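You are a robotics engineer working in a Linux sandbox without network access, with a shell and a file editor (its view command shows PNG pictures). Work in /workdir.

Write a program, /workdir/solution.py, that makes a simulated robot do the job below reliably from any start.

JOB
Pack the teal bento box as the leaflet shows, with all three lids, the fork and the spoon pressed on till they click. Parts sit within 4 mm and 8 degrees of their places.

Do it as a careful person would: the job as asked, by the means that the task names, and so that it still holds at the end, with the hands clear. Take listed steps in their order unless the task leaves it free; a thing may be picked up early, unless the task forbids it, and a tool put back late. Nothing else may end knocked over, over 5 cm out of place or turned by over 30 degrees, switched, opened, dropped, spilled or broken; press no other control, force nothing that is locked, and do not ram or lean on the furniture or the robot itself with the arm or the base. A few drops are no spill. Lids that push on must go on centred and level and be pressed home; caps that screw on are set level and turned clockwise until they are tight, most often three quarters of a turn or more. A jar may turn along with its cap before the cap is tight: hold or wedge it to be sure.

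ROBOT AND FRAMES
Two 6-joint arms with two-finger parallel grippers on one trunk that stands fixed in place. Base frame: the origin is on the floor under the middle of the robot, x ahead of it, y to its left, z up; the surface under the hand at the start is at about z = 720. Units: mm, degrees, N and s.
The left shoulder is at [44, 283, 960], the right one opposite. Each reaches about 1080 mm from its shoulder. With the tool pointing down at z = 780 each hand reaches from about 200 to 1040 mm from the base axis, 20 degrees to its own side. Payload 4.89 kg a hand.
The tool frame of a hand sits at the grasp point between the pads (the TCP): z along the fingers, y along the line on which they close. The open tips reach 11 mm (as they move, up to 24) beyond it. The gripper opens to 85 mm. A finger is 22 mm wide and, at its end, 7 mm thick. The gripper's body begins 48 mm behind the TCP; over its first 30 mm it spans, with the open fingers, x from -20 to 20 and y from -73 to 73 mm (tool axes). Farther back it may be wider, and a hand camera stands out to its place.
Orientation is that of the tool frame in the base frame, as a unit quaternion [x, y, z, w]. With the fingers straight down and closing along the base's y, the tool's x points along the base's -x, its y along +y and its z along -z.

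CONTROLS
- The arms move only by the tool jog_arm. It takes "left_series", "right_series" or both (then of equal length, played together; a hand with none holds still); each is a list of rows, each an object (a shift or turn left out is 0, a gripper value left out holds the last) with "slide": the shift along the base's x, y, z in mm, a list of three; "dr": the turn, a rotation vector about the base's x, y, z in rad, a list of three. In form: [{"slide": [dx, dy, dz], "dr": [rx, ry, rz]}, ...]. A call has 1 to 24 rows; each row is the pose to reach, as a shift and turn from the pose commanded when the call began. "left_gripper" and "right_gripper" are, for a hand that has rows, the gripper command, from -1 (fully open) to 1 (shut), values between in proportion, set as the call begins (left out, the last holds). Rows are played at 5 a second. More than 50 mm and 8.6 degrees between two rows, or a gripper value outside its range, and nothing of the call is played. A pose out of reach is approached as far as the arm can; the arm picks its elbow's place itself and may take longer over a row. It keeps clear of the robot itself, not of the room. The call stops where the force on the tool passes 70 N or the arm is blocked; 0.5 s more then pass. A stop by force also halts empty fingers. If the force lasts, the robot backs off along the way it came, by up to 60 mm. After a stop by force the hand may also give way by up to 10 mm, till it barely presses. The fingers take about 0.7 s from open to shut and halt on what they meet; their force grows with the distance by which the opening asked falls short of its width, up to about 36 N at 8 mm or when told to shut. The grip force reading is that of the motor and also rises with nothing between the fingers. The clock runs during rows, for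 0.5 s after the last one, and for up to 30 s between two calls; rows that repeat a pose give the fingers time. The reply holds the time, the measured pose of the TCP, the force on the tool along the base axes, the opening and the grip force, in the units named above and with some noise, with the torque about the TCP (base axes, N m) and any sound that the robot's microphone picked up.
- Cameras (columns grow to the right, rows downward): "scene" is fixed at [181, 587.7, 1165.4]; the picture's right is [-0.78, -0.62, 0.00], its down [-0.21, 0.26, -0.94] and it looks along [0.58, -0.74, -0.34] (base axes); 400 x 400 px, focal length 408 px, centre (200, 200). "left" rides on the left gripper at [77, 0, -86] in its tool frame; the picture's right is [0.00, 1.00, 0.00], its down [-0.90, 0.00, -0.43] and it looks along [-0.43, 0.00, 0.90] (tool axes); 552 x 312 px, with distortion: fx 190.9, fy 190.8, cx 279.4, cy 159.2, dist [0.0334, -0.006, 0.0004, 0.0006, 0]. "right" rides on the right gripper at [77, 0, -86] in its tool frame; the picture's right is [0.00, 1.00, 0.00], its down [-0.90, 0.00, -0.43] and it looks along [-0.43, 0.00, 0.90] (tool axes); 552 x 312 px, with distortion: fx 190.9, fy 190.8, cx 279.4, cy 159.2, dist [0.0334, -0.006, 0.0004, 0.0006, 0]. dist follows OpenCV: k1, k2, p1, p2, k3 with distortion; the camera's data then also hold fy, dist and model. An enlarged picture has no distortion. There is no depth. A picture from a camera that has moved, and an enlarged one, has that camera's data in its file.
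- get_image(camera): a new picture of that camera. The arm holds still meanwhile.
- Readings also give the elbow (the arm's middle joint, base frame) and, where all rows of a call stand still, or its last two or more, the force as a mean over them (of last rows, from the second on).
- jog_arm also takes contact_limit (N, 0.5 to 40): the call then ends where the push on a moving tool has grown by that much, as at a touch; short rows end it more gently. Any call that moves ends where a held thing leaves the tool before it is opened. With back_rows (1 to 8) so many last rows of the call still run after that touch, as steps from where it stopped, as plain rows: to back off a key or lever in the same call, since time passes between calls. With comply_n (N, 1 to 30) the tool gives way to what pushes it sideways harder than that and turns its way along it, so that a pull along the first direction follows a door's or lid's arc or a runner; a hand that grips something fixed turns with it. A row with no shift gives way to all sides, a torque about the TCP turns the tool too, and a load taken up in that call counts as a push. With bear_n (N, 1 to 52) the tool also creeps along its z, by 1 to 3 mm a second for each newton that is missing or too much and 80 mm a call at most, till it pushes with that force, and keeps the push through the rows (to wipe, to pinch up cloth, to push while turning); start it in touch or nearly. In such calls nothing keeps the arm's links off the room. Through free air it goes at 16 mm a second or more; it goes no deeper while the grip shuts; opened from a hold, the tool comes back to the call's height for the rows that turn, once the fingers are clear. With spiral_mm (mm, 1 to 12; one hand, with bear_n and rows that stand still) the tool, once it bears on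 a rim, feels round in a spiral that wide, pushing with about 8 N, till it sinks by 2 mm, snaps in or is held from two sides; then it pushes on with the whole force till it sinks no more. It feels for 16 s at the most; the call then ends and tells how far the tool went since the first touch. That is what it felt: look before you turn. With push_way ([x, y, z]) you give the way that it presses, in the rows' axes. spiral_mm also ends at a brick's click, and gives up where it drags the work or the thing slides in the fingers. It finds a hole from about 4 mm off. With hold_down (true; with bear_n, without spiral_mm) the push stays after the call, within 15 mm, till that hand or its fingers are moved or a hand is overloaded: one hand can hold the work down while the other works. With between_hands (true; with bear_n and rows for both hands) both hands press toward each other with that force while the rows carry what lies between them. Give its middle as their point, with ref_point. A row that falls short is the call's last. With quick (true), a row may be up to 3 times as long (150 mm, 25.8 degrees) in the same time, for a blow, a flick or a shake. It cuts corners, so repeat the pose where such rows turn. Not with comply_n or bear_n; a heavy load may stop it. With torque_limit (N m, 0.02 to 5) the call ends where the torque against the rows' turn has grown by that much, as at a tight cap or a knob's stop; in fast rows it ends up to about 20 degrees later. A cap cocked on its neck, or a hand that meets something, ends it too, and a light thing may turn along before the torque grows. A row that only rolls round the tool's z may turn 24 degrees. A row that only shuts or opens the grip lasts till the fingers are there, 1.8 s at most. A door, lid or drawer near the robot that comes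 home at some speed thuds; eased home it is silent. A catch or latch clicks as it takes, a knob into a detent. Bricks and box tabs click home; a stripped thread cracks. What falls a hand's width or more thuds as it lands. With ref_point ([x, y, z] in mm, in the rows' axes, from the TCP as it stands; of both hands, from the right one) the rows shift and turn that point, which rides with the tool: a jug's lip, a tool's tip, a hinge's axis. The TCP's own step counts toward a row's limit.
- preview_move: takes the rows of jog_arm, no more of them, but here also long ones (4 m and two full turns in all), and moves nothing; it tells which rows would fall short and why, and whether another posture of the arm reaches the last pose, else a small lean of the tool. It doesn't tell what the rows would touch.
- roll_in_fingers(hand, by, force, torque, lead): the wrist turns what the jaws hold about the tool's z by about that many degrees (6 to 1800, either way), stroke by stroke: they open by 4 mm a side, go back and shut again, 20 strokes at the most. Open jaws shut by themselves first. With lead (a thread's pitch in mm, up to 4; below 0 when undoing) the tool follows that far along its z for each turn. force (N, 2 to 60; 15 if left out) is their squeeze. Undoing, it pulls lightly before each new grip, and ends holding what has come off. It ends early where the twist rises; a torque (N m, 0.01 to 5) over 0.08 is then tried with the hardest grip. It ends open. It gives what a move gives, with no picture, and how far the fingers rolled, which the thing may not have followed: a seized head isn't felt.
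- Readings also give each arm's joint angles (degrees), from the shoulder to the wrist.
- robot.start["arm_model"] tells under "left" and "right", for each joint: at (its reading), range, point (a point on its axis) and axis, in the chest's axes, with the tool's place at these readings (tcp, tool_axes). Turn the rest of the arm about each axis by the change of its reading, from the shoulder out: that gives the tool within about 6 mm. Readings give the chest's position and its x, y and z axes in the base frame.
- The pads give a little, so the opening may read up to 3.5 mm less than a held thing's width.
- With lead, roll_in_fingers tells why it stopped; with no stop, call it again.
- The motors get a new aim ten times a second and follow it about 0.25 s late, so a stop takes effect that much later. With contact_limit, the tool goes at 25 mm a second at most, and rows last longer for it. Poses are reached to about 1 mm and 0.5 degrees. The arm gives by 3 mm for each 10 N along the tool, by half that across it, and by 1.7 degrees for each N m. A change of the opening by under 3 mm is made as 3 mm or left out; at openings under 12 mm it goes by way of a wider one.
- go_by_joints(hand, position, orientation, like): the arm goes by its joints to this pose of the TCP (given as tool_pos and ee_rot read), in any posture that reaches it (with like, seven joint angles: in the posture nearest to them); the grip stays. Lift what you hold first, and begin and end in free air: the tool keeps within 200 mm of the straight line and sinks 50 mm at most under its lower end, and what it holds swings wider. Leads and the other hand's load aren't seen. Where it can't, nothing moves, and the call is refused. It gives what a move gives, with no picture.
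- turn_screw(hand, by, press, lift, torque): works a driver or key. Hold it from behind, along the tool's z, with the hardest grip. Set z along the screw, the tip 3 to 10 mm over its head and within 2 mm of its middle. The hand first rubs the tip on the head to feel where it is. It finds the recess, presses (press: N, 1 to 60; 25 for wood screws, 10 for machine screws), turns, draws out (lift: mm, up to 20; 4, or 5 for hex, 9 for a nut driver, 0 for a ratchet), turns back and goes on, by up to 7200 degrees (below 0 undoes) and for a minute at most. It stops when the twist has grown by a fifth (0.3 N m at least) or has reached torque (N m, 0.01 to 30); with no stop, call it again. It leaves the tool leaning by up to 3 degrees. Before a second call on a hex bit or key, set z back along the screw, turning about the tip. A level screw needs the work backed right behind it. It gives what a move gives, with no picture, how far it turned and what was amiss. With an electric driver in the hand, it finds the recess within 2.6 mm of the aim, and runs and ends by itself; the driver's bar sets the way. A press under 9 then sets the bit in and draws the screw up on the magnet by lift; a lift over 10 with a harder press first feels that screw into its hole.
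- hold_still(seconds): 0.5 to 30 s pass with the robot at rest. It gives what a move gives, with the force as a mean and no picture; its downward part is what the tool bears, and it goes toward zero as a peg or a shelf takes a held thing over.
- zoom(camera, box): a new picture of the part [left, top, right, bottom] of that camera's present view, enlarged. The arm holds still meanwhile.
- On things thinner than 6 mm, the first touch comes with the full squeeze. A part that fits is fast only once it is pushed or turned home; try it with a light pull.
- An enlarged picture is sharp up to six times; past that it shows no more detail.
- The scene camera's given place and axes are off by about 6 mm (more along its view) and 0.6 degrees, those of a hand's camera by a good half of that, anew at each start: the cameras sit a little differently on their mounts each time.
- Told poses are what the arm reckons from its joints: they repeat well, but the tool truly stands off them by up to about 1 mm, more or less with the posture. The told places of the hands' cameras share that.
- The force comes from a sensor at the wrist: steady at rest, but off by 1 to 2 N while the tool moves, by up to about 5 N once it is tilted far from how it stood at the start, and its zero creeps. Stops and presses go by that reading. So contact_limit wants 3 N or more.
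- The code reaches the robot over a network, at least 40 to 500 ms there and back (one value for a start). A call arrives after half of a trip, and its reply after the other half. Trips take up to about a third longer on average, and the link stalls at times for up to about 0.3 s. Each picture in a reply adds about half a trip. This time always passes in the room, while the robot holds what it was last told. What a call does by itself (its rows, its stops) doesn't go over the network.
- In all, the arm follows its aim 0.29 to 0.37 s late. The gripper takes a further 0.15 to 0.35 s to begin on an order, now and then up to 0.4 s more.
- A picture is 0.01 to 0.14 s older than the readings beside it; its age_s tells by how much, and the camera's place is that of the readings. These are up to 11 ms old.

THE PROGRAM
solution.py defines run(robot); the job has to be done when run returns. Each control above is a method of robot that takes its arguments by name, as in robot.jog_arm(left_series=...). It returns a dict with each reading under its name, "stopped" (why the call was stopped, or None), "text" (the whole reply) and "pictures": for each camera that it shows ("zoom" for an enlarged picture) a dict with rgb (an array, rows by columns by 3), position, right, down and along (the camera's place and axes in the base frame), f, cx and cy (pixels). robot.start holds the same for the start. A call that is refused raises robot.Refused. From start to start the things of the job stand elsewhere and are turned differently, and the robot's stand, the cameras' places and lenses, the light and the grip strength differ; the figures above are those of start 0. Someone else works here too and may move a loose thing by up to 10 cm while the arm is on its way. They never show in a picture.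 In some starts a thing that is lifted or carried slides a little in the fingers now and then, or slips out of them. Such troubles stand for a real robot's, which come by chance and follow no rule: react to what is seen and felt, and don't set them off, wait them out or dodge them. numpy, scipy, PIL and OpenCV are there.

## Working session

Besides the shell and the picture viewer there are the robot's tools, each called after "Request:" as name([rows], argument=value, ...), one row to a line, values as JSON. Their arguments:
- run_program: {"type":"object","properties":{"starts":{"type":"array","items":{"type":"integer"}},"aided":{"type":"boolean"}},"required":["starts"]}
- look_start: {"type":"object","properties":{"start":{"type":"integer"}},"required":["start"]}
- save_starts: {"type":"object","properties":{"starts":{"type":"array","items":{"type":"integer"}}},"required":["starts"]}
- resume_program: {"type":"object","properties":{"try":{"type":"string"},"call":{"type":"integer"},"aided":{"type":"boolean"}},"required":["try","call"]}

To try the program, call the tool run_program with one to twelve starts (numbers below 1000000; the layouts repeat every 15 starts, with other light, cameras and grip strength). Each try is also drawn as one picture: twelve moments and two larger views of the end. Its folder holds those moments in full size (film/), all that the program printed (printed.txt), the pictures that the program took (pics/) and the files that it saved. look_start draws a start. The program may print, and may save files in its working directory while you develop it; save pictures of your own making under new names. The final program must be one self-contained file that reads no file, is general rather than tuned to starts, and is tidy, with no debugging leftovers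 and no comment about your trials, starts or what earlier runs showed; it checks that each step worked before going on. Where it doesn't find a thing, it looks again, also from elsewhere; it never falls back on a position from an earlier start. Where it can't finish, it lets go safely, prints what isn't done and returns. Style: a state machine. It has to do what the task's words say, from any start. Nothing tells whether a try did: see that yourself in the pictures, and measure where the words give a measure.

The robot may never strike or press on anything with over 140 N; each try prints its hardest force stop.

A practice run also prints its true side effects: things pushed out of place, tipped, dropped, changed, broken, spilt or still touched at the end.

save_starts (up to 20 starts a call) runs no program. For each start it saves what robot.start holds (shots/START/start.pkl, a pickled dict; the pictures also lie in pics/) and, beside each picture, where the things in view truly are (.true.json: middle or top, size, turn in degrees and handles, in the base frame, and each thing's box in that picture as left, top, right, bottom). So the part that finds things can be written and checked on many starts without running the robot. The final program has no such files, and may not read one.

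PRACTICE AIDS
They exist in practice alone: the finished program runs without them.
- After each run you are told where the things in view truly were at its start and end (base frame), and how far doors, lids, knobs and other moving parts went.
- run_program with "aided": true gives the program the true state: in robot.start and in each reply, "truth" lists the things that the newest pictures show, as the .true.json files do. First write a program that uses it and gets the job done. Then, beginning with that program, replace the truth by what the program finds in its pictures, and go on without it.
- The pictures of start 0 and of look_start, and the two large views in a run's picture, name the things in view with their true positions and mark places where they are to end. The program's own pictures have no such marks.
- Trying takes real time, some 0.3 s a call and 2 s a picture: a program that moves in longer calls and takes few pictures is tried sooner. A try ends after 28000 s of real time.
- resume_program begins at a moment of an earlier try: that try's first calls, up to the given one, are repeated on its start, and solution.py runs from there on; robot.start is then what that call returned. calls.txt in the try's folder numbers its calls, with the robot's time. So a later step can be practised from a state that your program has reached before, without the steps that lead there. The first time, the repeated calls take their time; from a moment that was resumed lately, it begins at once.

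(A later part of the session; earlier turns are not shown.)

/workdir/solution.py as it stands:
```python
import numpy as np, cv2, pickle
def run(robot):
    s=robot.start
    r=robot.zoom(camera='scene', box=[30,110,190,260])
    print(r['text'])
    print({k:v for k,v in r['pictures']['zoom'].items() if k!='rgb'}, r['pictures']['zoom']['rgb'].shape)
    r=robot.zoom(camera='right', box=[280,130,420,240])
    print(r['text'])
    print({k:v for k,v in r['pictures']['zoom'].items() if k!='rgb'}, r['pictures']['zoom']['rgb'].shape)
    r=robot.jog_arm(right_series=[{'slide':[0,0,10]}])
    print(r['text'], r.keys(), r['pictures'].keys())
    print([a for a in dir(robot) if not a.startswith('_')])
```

Request:
run_program(starts=[1], aided=true)

```text
start 1: the program ran to its end; ended at 1 s after 3 calls; force stops 0; side effects: none; picture: runs/003_start1/film.png
truly, at the start (base frame, mm): green box divider middle [867.0, 265.0, 747.0], turned -90.0 degrees; green box divider middle [867.0, 230.0, 747.0], turned -90.0 degrees; tofu spread pot middle [986.0, 177.0, 739.0], turned 94.0 degrees; pepper spread pot middle [936.0, 46.0, 743.0], turned 36.0 degrees; green broccoli cup middle [863.0, 158.0, 747.0], turned -81.0 degrees; yellow carrot cup middle [664.0, 218.0, 747.0], turned -14.0 degrees; pinwheel wrap middle [652.0, -99.0, 742.0], turned 2.0 degrees; red food pick middle [769.0, 103.0, 735.0], turned 91.0 degrees; pinwheel wrap middle [822.0, 83.0, 742.0], turned 77.0 degrees; red food pick middle [835.0, 37.0, 735.0], turned -84.0 degrees; blue ice pack middle [674.0, -224.0, 738.0], turned 32.0 degrees; purple pot lid middle [744.0, 191.0, 734.0], turned 78.0 degrees; purple pot lid middle [650.0, 43.0, 734.0], turned 167.0 degrees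; green bento lid middle [901.0, -455.0, 746.0], turned -88.0 degrees; orange lunch fork middle [747.0, -406.0, 741.0], turned -90.0 degrees; pink lunch spoon middle [687.0, -406.0, 741.0], turned -90.0 degrees
truly, at the end (base frame, mm): green box divider middle [867.0, 265.0, 747.0], turned -90.0 degrees; green box divider middle [867.0, 230.0, 747.0], turned -90.0 degrees; tofu spread pot middle [986.0, 177.0, 739.0], turned 94.0 degrees; pepper spread pot middle [936.0, 46.0, 743.0], turned 36.0 degrees; green broccoli cup middle [863.0, 158.0, 747.0], turned -81.0 degrees; yellow carrot cup middle [664.0, 218.0, 747.0], turned -14.0 degrees; pinwheel wrap middle [652.0, -99.0, 742.0], turned 2.0 degrees; red food pick middle [769.0, 103.0, 735.0], turned 91.0 degrees; pinwheel wrap middle [822.0, 83.0, 742.0], turned 77.0 degrees; red food pick middle [835.0, 37.0, 735.0], turned -84.0 degrees; blue ice pack middle [674.0, -224.0, 738.0], turned 32.0 degrees; purple pot lid middle [744.0, 191.0, 734.0], turned 78.0 degrees; purple pot lid middle [650.0, 43.0, 734.0], turned 167.0 degrees; green bento lid middle [901.0, -455.0, 746.0], turned -88.0 degrees; orange lunch fork middle [747.0, -406.0, 741.0], turned -90.0 degrees; pink lunch spoon middle [687.0, -406.0, 741.0], turned -90.0 degrees
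2.50 times; it has an f, cx and cy of its own
{'position': array([ 304.9,  712.1, 1072. ]), 'right': array([-0.8598, -0.5106,  0.    ]), 'down': array([-0.1219,  0.2052, -0.9711]), 'along': array([ 0.4958, -0.835 , -0.2387]), 'f': 962.0, 'cx': 425.0, 'cy': 237.5, 'age_s': 0.094} (400, 400, 3)
2.87 times; it has an f, cx and cy of its own
{'position': array([ 425.8, -245.7, 1132.5]), 'right': array([ 5.e-04,  1.e+00, -4.e-04]), 'down': array([ 9.028e-01, -3.000e-04,  4.302e-01]), 'along': array([ 4.302e-01, -6.000e-04, -9.028e-01]), 'f': 548.0, 'cx': 76.8, 'cy': 83.7, 'age_s': 0.124} (315, 552, 3)
t: 1.3
left_tool_pos: [531.8, 177.3, 1022.6]
left_ee_rot: [0.0, 1.0, 0.0, 0.0]
left_contact_force: [0.0, -0.1, -0.1]
left_torque: [0.01, 0.0, 0.0]
left_grip_width: 85.3
left_grasp_force: 0.2
left_joint angles: [12.6, 5.4, 0.0, 102.2, 107.6, 90.0, 12.6]
left_elbow: [96.9, 403.9, 1383.1]
right_tool_pos: [502.9, -246.5, 1056.0]
right_ee_rot: [0.0, 1.0, 0.0, 0.0]
right_contact_force: [-0.3, 0.2, -0.9]
right_torque: [-0.01, -0.04, 0.0]
right_grip_width: 85.3
right_grasp_force: 0.1
right_joint angles: [5.0, -3.5, 0.0, 106.2, 102.7, 90.0, 5.0]
right_elbow: [33.9, -415.0, 1383.9]
right joints allow a turn about the tool's z of: [170.0, -180.0]
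chest position: [-0.1, 0.0, 960.0]
chest axes: [[1.0, 0.0, 0.0], [0.0, 1.0, 0.0], [0.0, 0.0, 1.0]] dict_keys(['stopped', 'text', 't', 'left_tool_pos', 'left_ee_rot', 'left_contact_force', 'left_torque', 'left_grip_width', 'left_grasp_force', 'left_joint angles', 'left_elbow', 'right_tool_pos', 'right_ee_rot', 'right_contact_force', 'right_torque', 'right_grip_width', 'right_grasp_force', 'right_joint angles', 'right_elbow', "right joints allow a turn about the tool's z of", 'chest position', 'chest axes', 'truth', 'pictures']) dict_keys([])
['Refused', 'start']
```

```bash
mkdir -p /workdir/dev; cd /workdir; cat > dev/h0.py <<'EOF'
import numpy as np, cv2, pickle, math
from scipy.spatial.transform import Rotation as Rot
DOWN=np.array([[-1.,0,0],[0,1,0],[0,0,-1]])
def Rz(d): return Rot.from_euler('z',d,degrees=True).as_matrix()
def Ry(d): return Rot.from_euler('y',d,degrees=True).as_matrix()
def Rx(d): return Rot.from_euler('x',d,degrees=True).as_matrix()
class X:
    def __init__(s,robot):
        s.r=robot; s.last=robot.start; s.n=0; s.pics={}
        s.cmd={h:(np.array(s.last[h+'_tool_pos']),Rot.from_quat(s.last[h+'_ee_rot']).as_matrix()) for h in('left','right')}
    def move(s,h,p,R,step=40,**kw):
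        p=np.array(p,float)
        while True:
            p0,R0=np.array(s.last[h+'_tool_pos']),Rot.from_quat(s.last[h+'_ee_rot']).as_matrix()
            d=p-p0; rv=Rot.from_matrix(R@R0.T).as_rotvec()
            n=max(1,int(math.ceil(max(np.linalg.norm(d)/step,np.degrees(np.linalg.norm(rv))/8))))
            rows=[{'slide':list(d*i/n),'dr':list(rv*i/n)} for i in range(1,min(n,24)+1)]
            s.last=s.r.jog_arm(**{h+'_series':rows},**kw)
            if n<=24 or s.last['stopped']: break
        print(h,'->',np.round(p,1),s.last[h+'_tool_pos'],s.last['stopped'],s.last[h+'_contact_force'],s.last[h+'_grip_width'],s.last[h+'_joint angles'])
        return s.last
    def keep(s,name,pic):
        s.pics[name]=pic
        cv2.imwrite(name+'.png',np.asarray(pic['rgb'])[...,::-1])
        pickle.dump(s.pics,open('pics.pkl','wb'))
    def img(s,name,cam):
        s.keep(name,s.r.get_image(camera=cam)['pictures'][cam])
    def zoom(s,name,cam,box):
        s.keep(name,s.r.zoom(camera=cam,box=box)['pictures']['zoom'])
EOF
cat dev/h0.py > solution.py; cat >> solution.py <<'EOF'
def run(robot):
    x=X(robot)
    x.move('right',[800,-156,940],Ry(-35)@DOWN)
    x.img('a','right')
    for i in range(2):
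        for j in range(2):
            x.zoom('z%d%d'%(i,j),'right',[140+j*130,40+i*80,140+j*130+150,40+i*80+85])
    x.move('right',[790,-156,900],Ry(25)@DOWN)
    x.img('b','right')
    x.zoom('bz','right',[150,60,410,207])
EOF
```

```text
(no output)
```

Request:
run_program(starts=[0])

```text
start 0: the program ran to its end; ended at 8 s after 9 calls; force stops 0; side effects: none; picture: runs/004_start0/film.png
truly, at the start (base frame, mm): green box divider middle [817.0, 215.0, 747.0], turned -90.0 degrees; green box divider middle [817.0, 180.0, 747.0], turned -90.0 degrees; tofu spread pot middle [937.0, 151.0, 739.0], turned 167.0 degrees; pepper spread pot middle [895.0, 61.0, 743.0], turned -179.0 degrees; green broccoli cup middle [699.0, 211.0, 747.0], turned -168.0 degrees; yellow carrot cup middle [817.0, -12.0, 747.0], turned -21.0 degrees; pinwheel wrap middle [652.0, 137.0, 742.0], turned 86.0 degrees; red food pick middle [606.0, -187.0, 735.0], turned 97.0 degrees; pinwheel wrap middle [631.0, 55.0, 742.0], turned 63.0 degrees; red food pick middle [699.0, 17.0, 735.0], turned 34.0 degrees; blue ice pack middle [664.0, -265.0, 738.0], turned -104.0 degrees; purple pot lid middle [795.0, 101.0, 734.0], turned -39.0 degrees; purple pot lid middle [622.0, -41.0, 734.0], turned -10.0 degrees; green bento lid middle [825.0, -448.0, 746.0], turned 83.0 degrees; orange lunch fork middle [697.0, -456.0, 741.0], turned -90.0 degrees; pink lunch spoon middle [637.0, -456.0, 741.0], turned -90.0 degrees
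truly, at the end (base frame, mm): green box divider middle [817.0, 215.0, 747.0], turned -90.0 degrees; green box divider middle [817.0, 180.0, 747.0], turned -90.0 degrees; tofu spread pot middle [937.0, 151.0, 739.0], turned 167.0 degrees; pepper spread pot middle [895.0, 61.0, 743.0], turned -179.0 degrees; green broccoli cup middle [699.0, 211.0, 747.0], turned -168.0 degrees; yellow carrot cup middle [817.0, -12.0, 747.0], turned -21.0 degrees; pinwheel wrap middle [652.0, 137.0, 742.0], turned 86.0 degrees; red food pick middle [606.0, -187.0, 735.0], turned 97.0 degrees; pinwheel wrap middle [631.0, 55.0, 742.0], turned 63.0 degrees; red food pick middle [699.0, 17.0, 735.0], turned 34.0 degrees; blue ice pack middle [664.0, -265.0, 738.0], turned -104.0 degrees; purple pot lid middle [795.0, 101.0, 734.0], turned -39.0 degrees; purple pot lid middle [622.0, -41.0, 734.0], turned -10.0 degrees; green bento lid middle [825.0, -448.0, 746.0], turned 83.0 degrees; orange lunch fork middle [697.0, -456.0, 741.0], turned -90.0 degrees; pink lunch spoon middle [637.0, -456.0, 741.0], turned -90.0 degrees
right -> [ 800. -156.  940.] [799.6, -156.4, 940.1] None [0.0, -1.1, 0.0] 85.1 [11.9, 34.5, 0.0, 90.8, 159.4, 96.8, 10.0]
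right -> [ 790. -156.  900.] [790.6, -155.7, 899.6] None [0.3, 0.9, -0.9] 85.1 [8.8, 63.2, 0.0, 25.5, 64.2, 86.3, 8.1]
```

```bash
cd /workdir; ls -R runs/004_start0 | head -60; cat runs/004_start0/calls.txt
```

```text
runs/004_start0:
a.png
b.png
bz.png
calls.txt
film
film.png
pics
pics.pkl
printed.txt
solution.py
z00.png
z01.png
z10.png
z11.png

runs/004_start0/film:
00_0s.png
01_0s.png
02_0s.png
03_7s.png
04_7s.png
05_7s.png
06_7s.png
07_7s.png
08_7s.png
09_8s.png
10_8s.png
11_8s.png

runs/004_start0/pics:
000_left.json
000_left.png
000_right.json
000_right.png
000_scene.json
000_scene.png
002_right.json
002_right.png
003_zoom.json
003_zoom.png
004_zoom.json
004_zoom.png
005_zoom.json
005_zoom.png
006_zoom.json
006_zoom.png
009_right.json
009_right.png
010_zoom.json
010_zoom.png
1 2.0 s jog_arm
2 2.3 s get_image
3 2.7 s zoom
4 3.1 s zoom
5 3.5 s zoom
6 4.0 s zoom
7 6.8 s jog_arm
8 7.0 s get_image
9 7.4 s zoom
```

View /workdir/runs/004_start0/a.png

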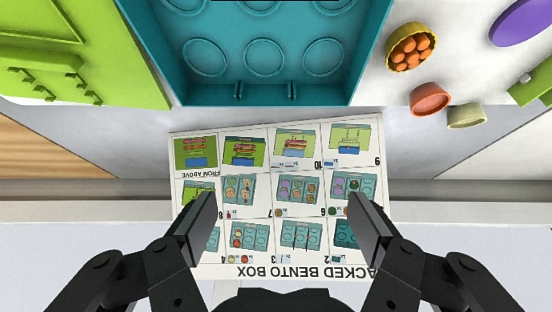

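View /workdir/runs/004_start0/bz.png

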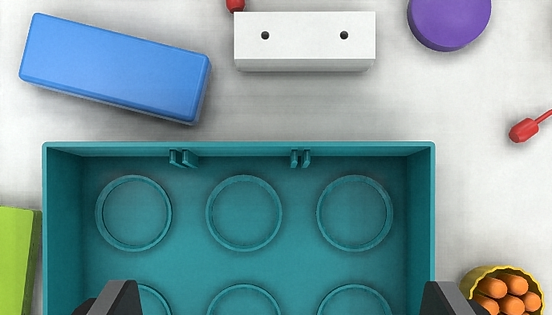

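```bash
cd /workdir; cat dev/h0.py > solution.py; cat >> solution.py <<'EOF'
def run(robot):
    x=X(robot)
    x.move('right',[870,-146,990],Ry(-62)@DOWN)
    x.img('a','right')
    for i in range(4):
        for j in range(3):
            x.zoom('z%d%d'%(i,j),'right',[140+j*90,20+i*50,140+j*90+110,20+i*50+62])
EOF
```

```text
(no output)
```

Request:
run_program(starts=[0])

```text
start 0: the program ran to its end; ended at 8 s after 14 calls; force stops 0; side effects: none; picture: runs/005_start0/film.png
truly, at the start (base frame, mm): green box divider middle [817.0, 215.0, 747.0], turned -90.0 degrees; green box divider middle [817.0, 180.0, 747.0], turned -90.0 degrees; tofu spread pot middle [937.0, 151.0, 739.0], turned 167.0 degrees; pepper spread pot middle [895.0, 61.0, 743.0], turned -179.0 degrees; green broccoli cup middle [699.0, 211.0, 747.0], turned -168.0 degrees; yellow carrot cup middle [817.0, -12.0, 747.0], turned -21.0 degrees; pinwheel wrap middle [652.0, 137.0, 742.0], turned 86.0 degrees; red food pick middle [606.0, -187.0, 735.0], turned 97.0 degrees; pinwheel wrap middle [631.0, 55.0, 742.0], turned 63.0 degrees; red food pick middle [699.0, 17.0, 735.0], turned 34.0 degrees; blue ice pack middle [664.0, -265.0, 738.0], turned -104.0 degrees; purple pot lid middle [795.0, 101.0, 734.0], turned -39.0 degrees; purple pot lid middle [622.0, -41.0, 734.0], turned -10.0 degrees; green bento lid middle [825.0, -448.0, 746.0], turned 83.0 degrees; orange lunch fork middle [697.0, -456.0, 741.0], turned -90.0 degrees; pink lunch spoon middle [637.0, -456.0, 741.0], turned -90.0 degrees
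truly, at the end (base frame, mm): green box divider middle [817.0, 215.0, 747.0], turned -90.0 degrees; green box divider middle [817.0, 180.0, 747.0], turned -90.0 degrees; tofu spread pot middle [937.0, 151.0, 739.0], turned 167.0 degrees; pepper spread pot middle [895.0, 61.0, 743.0], turned -179.0 degrees; green broccoli cup middle [699.0, 211.0, 747.0], turned -168.0 degrees; yellow carrot cup middle [817.0, -12.0, 747.0], turned -21.0 degrees; pinwheel wrap middle [652.0, 137.0, 742.0], turned 86.0 degrees; red food pick middle [606.0, -187.0, 735.0], turned 97.0 degrees; pinwheel wrap middle [631.0, 55.0, 742.0], turned 63.0 degrees; red food pick middle [699.0, 17.0, 735.0], turned 34.0 degrees; blue ice pack middle [664.0, -265.0, 738.0], turned -104.0 degrees; purple pot lid middle [795.0, 101.0, 734.0], turned -39.0 degrees; purple pot lid middle [622.0, -41.0, 734.0], turned -10.0 degrees; green bento lid middle [825.0, -448.0, 746.0], turned 83.0 degrees; orange lunch fork middle [697.0, -456.0, 741.0], turned -90.0 degrees; pink lunch spoon middle [637.0, -456.0, 741.0], turned -90.0 degrees
right -> [ 870. -146.  990.] [869.9, -145.7, 990.2] None [0.7, -2.5, -0.6] 85.1 [12.9, 43.6, 0.0, 86.1, 190.9, 101.3, 6.4]
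```

```bash
cd /workdir; cat > dev/leaf.py <<'EOF'
import pickle,cv2,numpy as np,sys
P=pickle.load(open(sys.argv[1]+'/pics.pkl','rb'))
f=950;W,H=1500,1120
out=np.zeros((H,W,3),np.uint8)
for k,p in P.items():
    if k[0]!='z':continue
    s=f/p['f']
    cx=(279.4-140)*f/190.9; cy=(159.2-20)*f/190.9
    M=np.array([[s,0,cx-s*p['cx']],[0,s,cy-s*p['cy']]])
    im=cv2.warpAffine(p['rgb'],M,(W,H)); m=cv2.warpAffine(np.ones(p['rgb'].shape[:2],np.uint8)*255,M,(W,H))==255
    out[m]=im[m]
cv2.imwrite('/tmp/leaf.png',out[::-1,::-1,::-1])
EOF
python3 dev/leaf.py runs/005_start0
```

```text
(no output)
```

View /tmp/leaf.png

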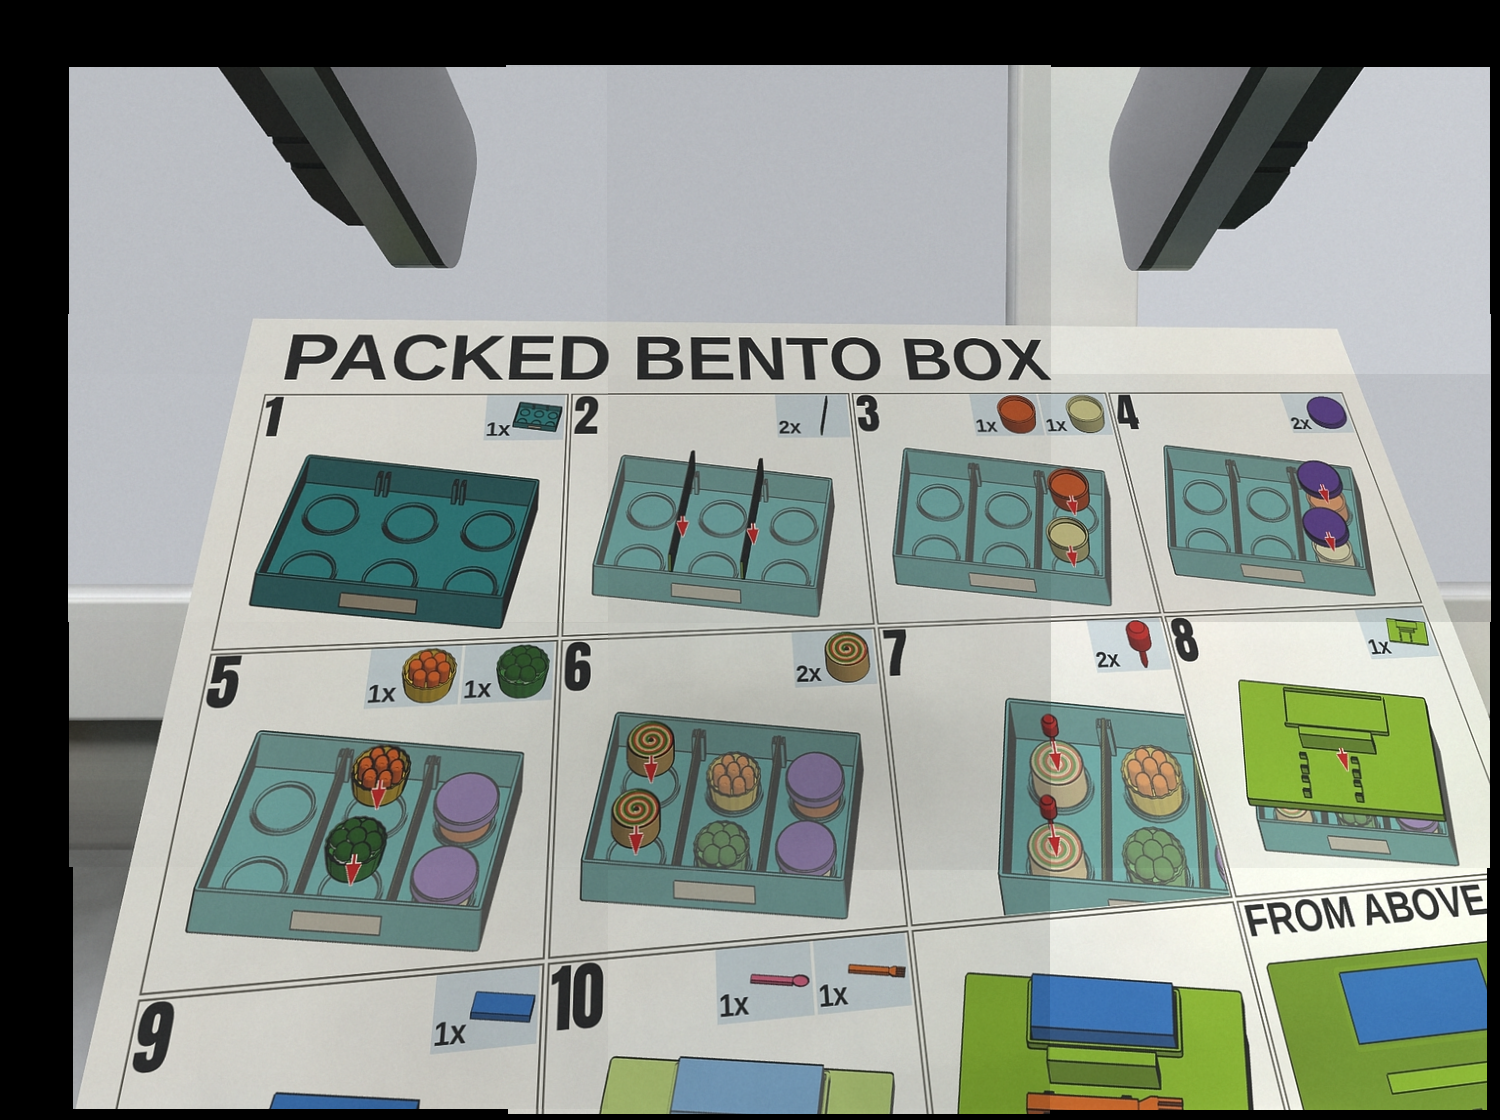

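```bash
cd /workdir; cat dev/h0.py > solution.py; cat >> solution.py <<'EOF'
def run(robot):
    x=X(robot)
    x.move('right',[880,-146,880],Ry(-62)@DOWN)
    x.img('a','right')
    for i in range(3):
        for j in range(3):
            x.zoom('z%d%d'%(i,j),'right',[140+j*90,20+i*50,140+j*90+110,20+i*50+62])
    x.move('right',[800,-156,900],DOWN)
    x.img('b','right')
    x.move('right',[825,-448,900],Ry(25)@DOWN)
    x.img('c','right')
    x.zoom('lid','right',[130,70,430,240])
    x.move('right',[760,-448,830],DOWN)
    x.zoom('lid2','right',[130,40,430,210])
    x.move('right',[640,-448,800],DOWN)
    x.zoom('fork','right',[130,40,430,210])
    x.move('right',[700,-300,860],DOWN)
    x.move('right',[700,-156,860],DOWN)
    x.zoom('box','right',[130,70,430,240])
    x.move('left',[760,190,820],DOWN)
    x.zoom('div','left',[130,40,430,210])
    x.move('left',[820,140,820],Rz(90)@DOWN)
    x.zoom('div2','left',[130,40,430,210])
    x.move('left',[890,100,820],DOWN)
    x.zoom('pots','left',[130,40,430,210])
    x.move('left',[660,30,800],DOWN)
    x.zoom('wr','left',[130,40,430,210])
EOF
python3 - <<'EOF'
import pickle,json,numpy as np,cv2
ims=[]
for s in range(15):
    st=pickle.load(open(f'/workdir/shots/{s}/start.pkl','rb')); p=st['pictures']['scene']
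    T=[t for c in ['scene','left','right'] for t in json.load(open(f'/workdir/shots/{s}/pics/000_{c}.true.json'))['things'] if 'fork' in t['name']][0]
    o=np.array([T['centre'][0]+120,T['centre'][1]+300,729])
    u,v=np.meshgrid(np.linspace(230,-230,400),np.linspace(330,-20,300))
    P=o+np.stack([175+v*np.sin(.45),u,v*np.cos(.45)],-1)-p['position']
    z=P@p['along']
    ims.append(cv2.remap(p['rgb'],(P@p['right']/z*p['f']+p['cx']).astype('f4'),(P@p['down']/z*p['f']+p['cy']).astype('f4'),cv2.INTER_CUBIC))
ims.append(ims[0]*0)
cv2.imwrite('/tmp/m.png',np.vstack([np.hstack(ims[i*4:i*4+4]) for i in range(4)])[...,::-1])
EOF
```

```text
(no output)
```

Request:
run_program(starts=[0])

```text
start 0: the program ran to its end; ended at 34 s after 31 calls; force stops 0; side effects: none; picture: runs/006_start0/film.png
truly, at the start (base frame, mm): green box divider middle [817.0, 215.0, 747.0], turned -90.0 degrees; green box divider middle [817.0, 180.0, 747.0], turned -90.0 degrees; tofu spread pot middle [937.0, 151.0, 739.0], turned 167.0 degrees; pepper spread pot middle [895.0, 61.0, 743.0], turned -179.0 degrees; green broccoli cup middle [699.0, 211.0, 747.0], turned -168.0 degrees; yellow carrot cup middle [817.0, -12.0, 747.0], turned -21.0 degrees; pinwheel wrap middle [652.0, 137.0, 742.0], turned 86.0 degrees; red food pick middle [606.0, -187.0, 735.0], turned 97.0 degrees; pinwheel wrap middle [631.0, 55.0, 742.0], turned 63.0 degrees; red food pick middle [699.0, 17.0, 735.0], turned 34.0 degrees; blue ice pack middle [664.0, -265.0, 738.0], turned -104.0 degrees; purple pot lid middle [795.0, 101.0, 734.0], turned -39.0 degrees; purple pot lid middle [622.0, -41.0, 734.0], turned -10.0 degrees; green bento lid middle [825.0, -448.0, 746.0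], turned 83.0 degrees; orange lunch fork middle [697.0, -456.0, 741.0], turned -90.0 degrees; pink lunch spoon middle [637.0, -456.0, 741.0], turned -90.0 degrees
truly, at the end (base frame, mm): green box divider middle [817.0, 215.0, 747.0], turned -90.0 degrees; green box divider middle [817.0, 180.0, 747.0], turned -90.0 degrees; tofu spread pot middle [937.0, 151.0, 739.0], turned 167.0 degrees; pepper spread pot middle [895.0, 61.0, 743.0], turned -179.0 degrees; green broccoli cup middle [699.0, 211.0, 747.0], turned -168.0 degrees; yellow carrot cup middle [817.0, -12.0, 747.0], turned -21.0 degrees; pinwheel wrap middle [652.0, 137.0, 742.0], turned 86.0 degrees; red food pick middle [606.0, -187.0, 735.0], turned 97.0 degrees; pinwheel wrap middle [631.0, 55.0, 742.0], turned 63.0 degrees; red food pick middle [699.0, 17.0, 735.0], turned 34.0 degrees; blue ice pack middle [664.0, -265.0, 738.0], turned -104.0 degrees; purple pot lid middle [795.0, 101.0, 734.0], turned -39.0 degrees; purple pot lid middle [622.0, -41.0, 734.0], turned -10.0 degrees; green bento lid middle [825.0, -448.0, 746.0], turned 83.0 degrees; orange lunch fork middle [697.0, -456.0, 741.0], turned -90.0 degrees; pink lunch spoon middle [637.0, -456.0, 741.0], turned -90.0 degrees
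right -> [ 880. -146.  880.] [879.7, -146.1, 880.6] None [0.6, -1.8, -0.3] 85.1 [12.7, 54.8, 0.0, 84.4, 200.3, 101.1, 6.4]
right -> [ 800. -156.  900.] [799.9, -156.4, 899.1] None [0.3, 0.1, -0.2] 85.1 [9.8, 44.9, 0.0, 63.0, 108.1, 90.0, 9.8]
right -> [ 825. -448.  900.] [824.6, -447.5, 900.4] None [0.9, 1.0, -0.3] 85.1 [-10.7, 61.3, 0.0, 29.1, 66.0, 94.4, -9.8]
right -> [ 760. -448.  830.] [760.6, -448.4, 830.8] None [0.4, -0.2, -0.1] 85.1 [-13.2, 38.5, 0.0, 85.5, 123.8, 90.2, -13.1]
right -> [ 640. -448.  800.] [639.8, -447.9, 799.4] None [0.4, -0.1, -0.2] 85.1 [-16.1, 28.5, 0.0, 109.8, 138.6, 90.0, -16.3]
right -> [ 700. -300.  860.] [700.0, -299.8, 860.1] None [0.2, -0.1, -0.5] 85.1 [-1.3, 30.5, 0.0, 94.2, 124.5, 90.0, -1.4]
right -> [ 700. -156.  860.] [700.5, -156.0, 859.6] None [0.4, -0.5, -0.2] 85.1 [11.2, 35.3, 0.0, 86.2, 121.3, 89.9, 11.5]
left -> [760. 190. 820.] [759.8, 189.5, 820.0] None [0.7, -1.7, 0.0] 85.1 [7.7, 43.3, 0.0, 78.6, 121.9, 90.0, 7.8]
left -> [820. 140. 820.] [820.0, 140.0, 820.0] None [1.0, -0.5, -0.5] 85.1 [10.7, 52.8, 0.0, 60.6, 113.4, 89.9, 100.4]
left -> [890. 100. 820.] [890.5, 100.4, 820.9] None [0.4, 0.2, -0.3] 85.1 [12.4, 67.5, 0.0, 31.4, 98.8, 90.2, 12.6]
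left -> [660.  30. 800.] [659.3, 30.4, 799.7] None [1.2, -0.8, 0.1] 85.1 [22.2, 42.3, 0.0, 84.1, 126.5, 89.9, 22.0]
```

View /tmp/m.png

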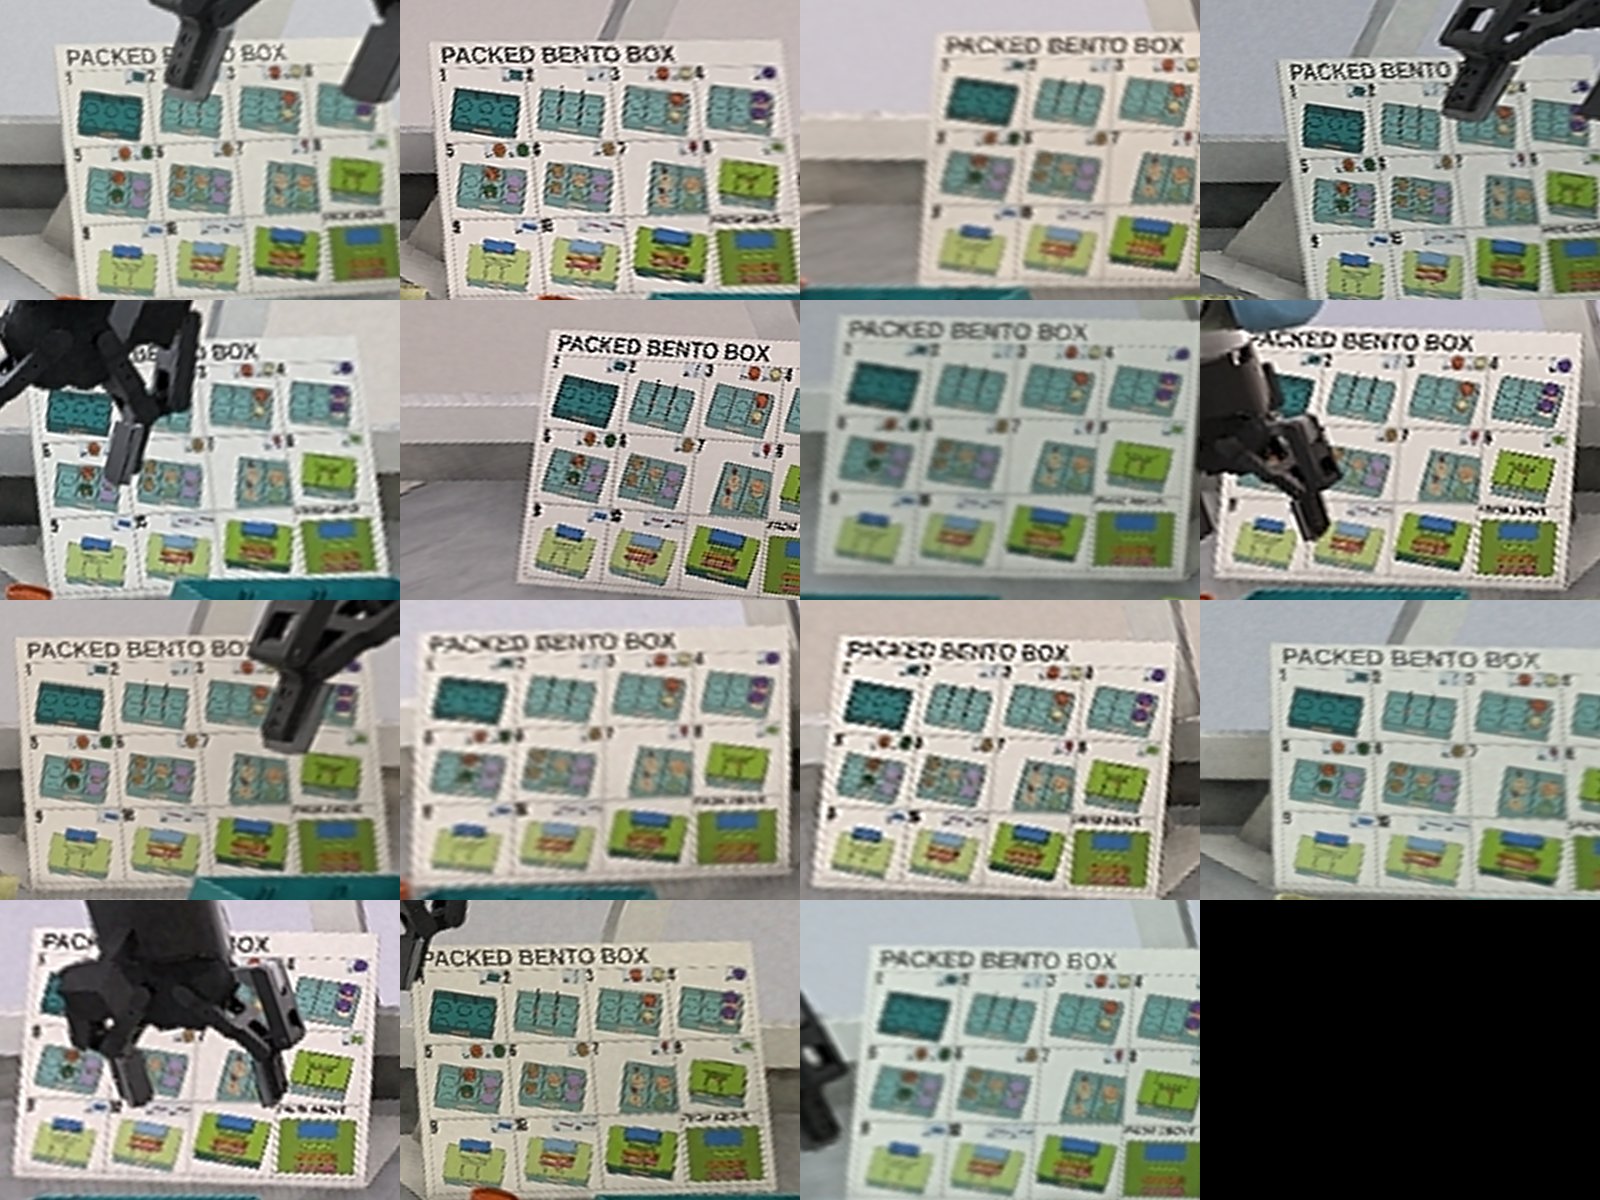

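```bash
cd /workdir; python3 dev/leaf.py runs/006_start0; cat > dev/mont.py <<'EOF'
import sys,cv2,numpy as np
# usage: mont.py out ncols [rot] files...
out=sys.argv[1]; n=int(sys.argv[2]); fs=sys.argv[3:]
rot=False
if fs[0]=='rot': rot=True; fs=fs[1:]
ims=[cv2.imread(f) for f in fs]
H=max(i.shape[0] for i in ims);W=max(i.shape[1] for i in ims)
o=np.zeros((H*((len(ims)+n-1)//n),W*n,3),np.uint8)
for k,i in enumerate(ims):
    if rot: i=i[::-1,::-1].copy()
    cv2.putText(i,fs[k].split('/')[-1][:-4],(3,12),0,.45,(0,0,255),1)
    o[k//n*H:k//n*H+i.shape[0],k%n*W:k%n*W+i.shape[1]]=i
cv2.imwrite(out,o)
EOF
python3 -c "
import cv2
a=cv2.imread('/tmp/leaf.png'); cv2.imwrite('/tmp/leaf.png',a[380:1120])"
cd runs/006_start0; python3 ../../dev/mont.py /tmp/m.png 3 rot b.png lid.png lid2.png fork.png box.png div.png div2.png pots.png wr.png
```

```text
(no output)
```

View /tmp/leaf.png

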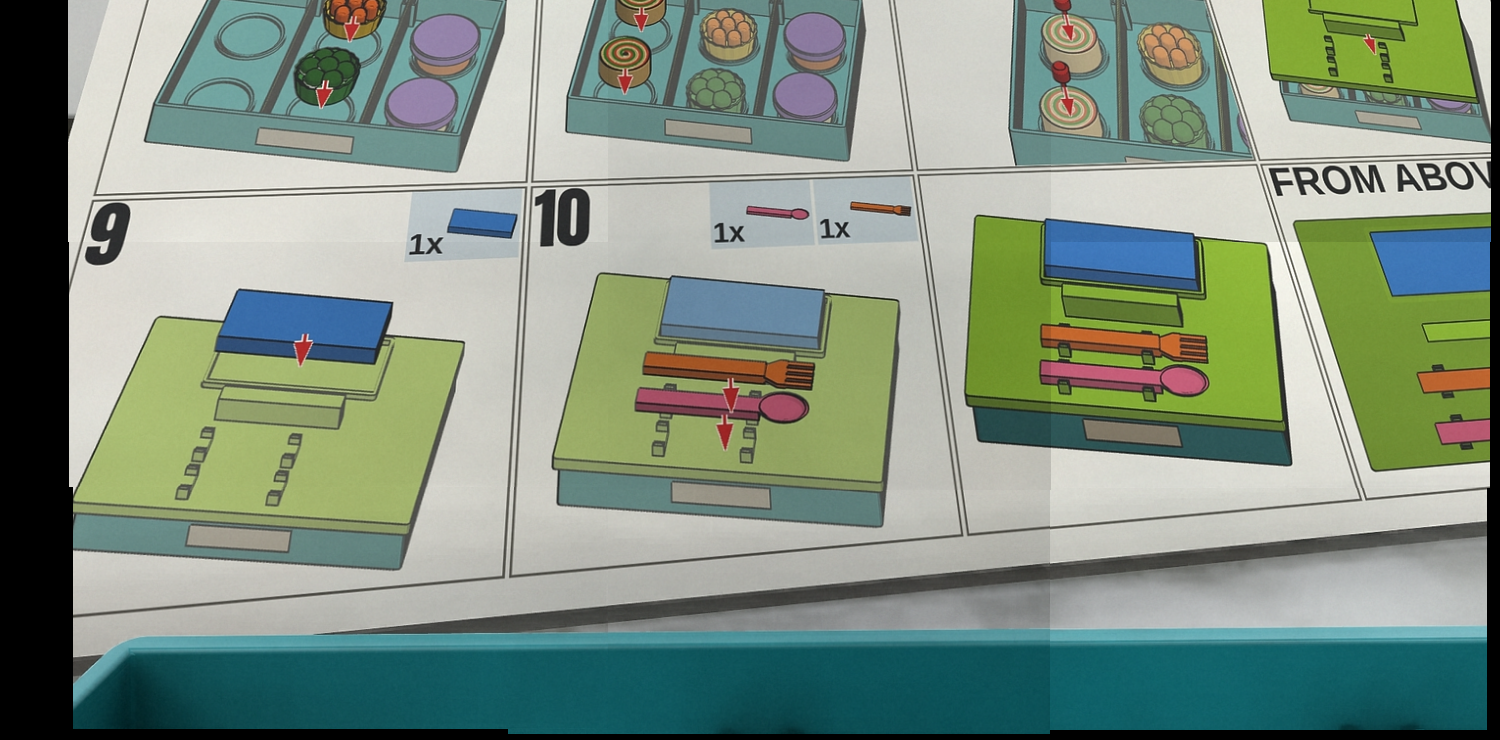

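View /tmp/m.png

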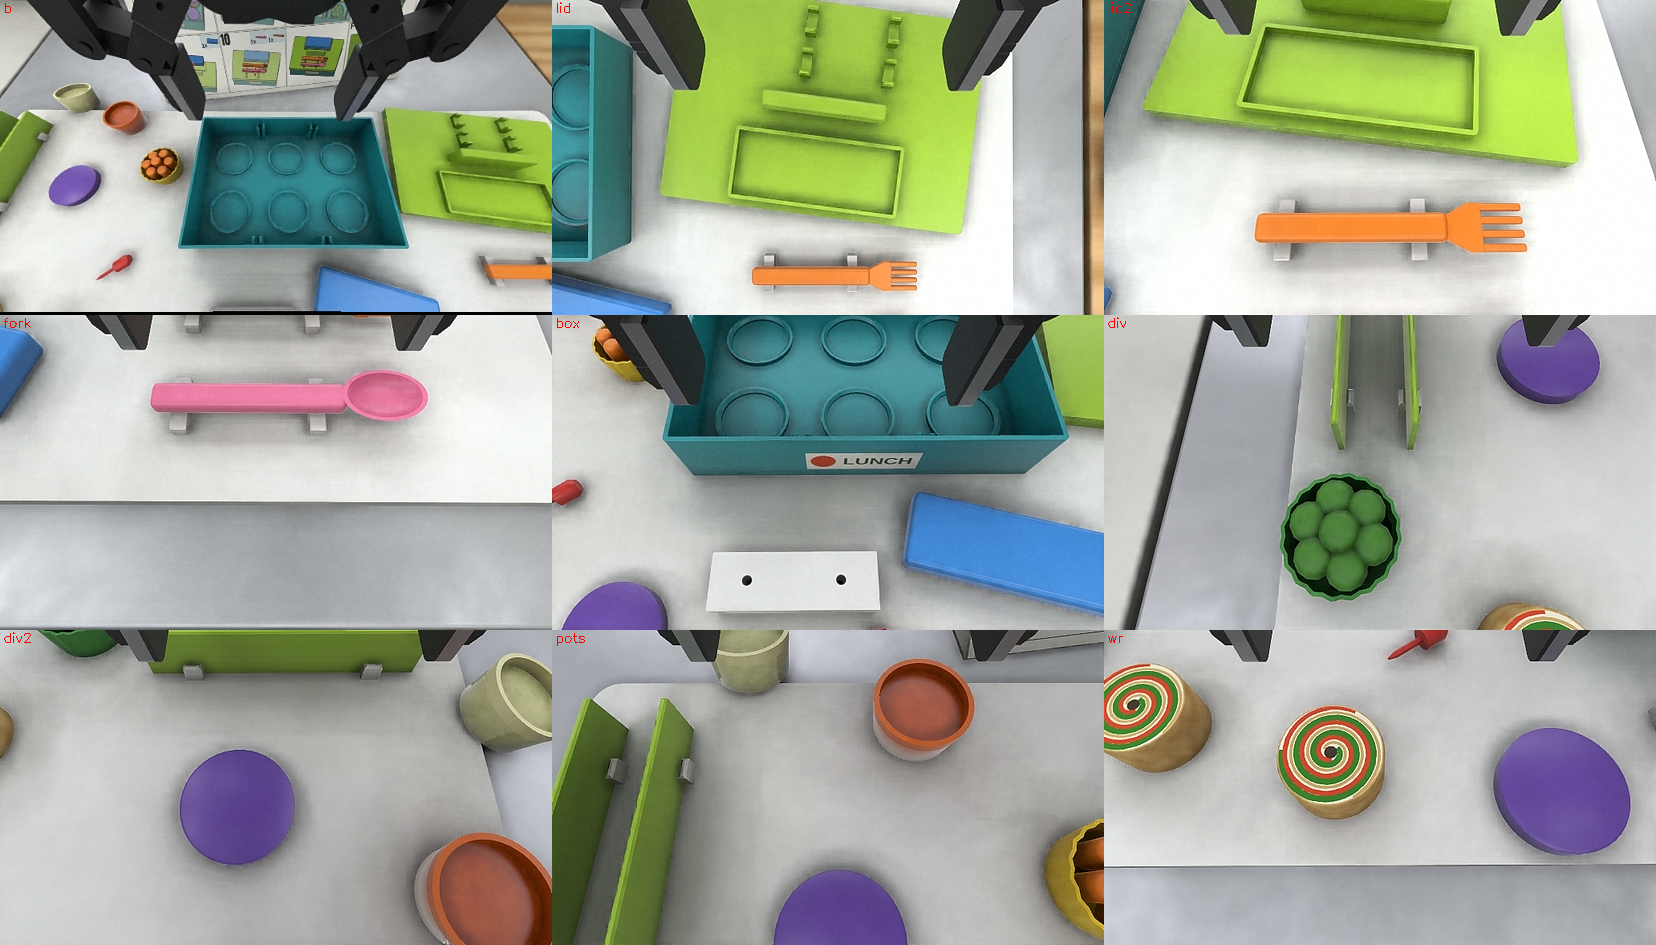

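```bash
cd /workdir
cat dev/h0.py > solution.py; cat >> solution.py <<'EOF'
def run(robot):
    x=X(robot)
    x.move('left',[650,350,1000],DOWN)
    # box from several sides
    c=np.array([807,-176,750.])
    def view(name,c,yaw,tilt,dist,box,h='right'):
        R=Rz(yaw)@Ry(tilt)@DOWN
        al=R@np.array([-0.30,0,0.954])
        p=c-al*dist-R@np.array([77,0,-86.])
        x.move(h,p,R); x.zoom(name,h,box)
    view('b0',c,0,10,260,[160,66,400,202])
    view('b1',c,0,-15,260,[160,66,400,202])
    view('b2',c,90,0,300,[140,40,420,198])
    view('b3',c,-90,0,300,[140,40,420,198])
    view('s0',c+[75,-36,0],0,-10,190,[240,110,320,156])
    view('s1',c+[-75,-36,0],0,17,190,[240,110,320,156])
    view('s2',c+[75,-36,0],-90,-10,190,[240,110,320,156])
    view('r0',c+[-38,-72,-18],0,-15,190,[230,105,330,162])
    l=np.array([825,-448,745.])
    view('l0',l,0,10,260,[160,66,400,202])
    view('l1',l,0,-20,260,[160,66,400,202])
    view('l2',l,90,-10,300,[140,40,420,198])
    view('l3',l,-90,0,300,[140,40,420,198])
    view('c0',l+[45,30,0],90,-30,170,[230,105,330,162])
    view('c1',l+[45,30,0],90,15,170,[230,105,330,162])
    view('f0',np.array([667,-456,741.]),0,15,200,[190,80,370,182])
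    view('f1',np.array([667,-456,741.]),0,-30,200,[190,80,370,182])
    view('p0',np.array([606,-187,735.]),0,15,170,[240,110,320,156])
    view('p1',np.array([606,-187,735.]),0,-25,170,[240,110,320,156])
    x.move('right',[600,-187,900],DOWN)
    for g in (-1,-.5,0,.3,.6,1):
        r=robot.jog_arm(right_series=[{}]*4,right_gripper=g); print(g,r['right_grip_width'],r['right_grasp_force'])
        x.zoom('g%d'%int(g*10+10),'right',[150,150,410,297])
    x.move('right',[560,-87,900],Rz(-52)@DOWN)
    x.zoom('sc','scene',[200,50,400,250])
EOF
```

```text
(no output)
```

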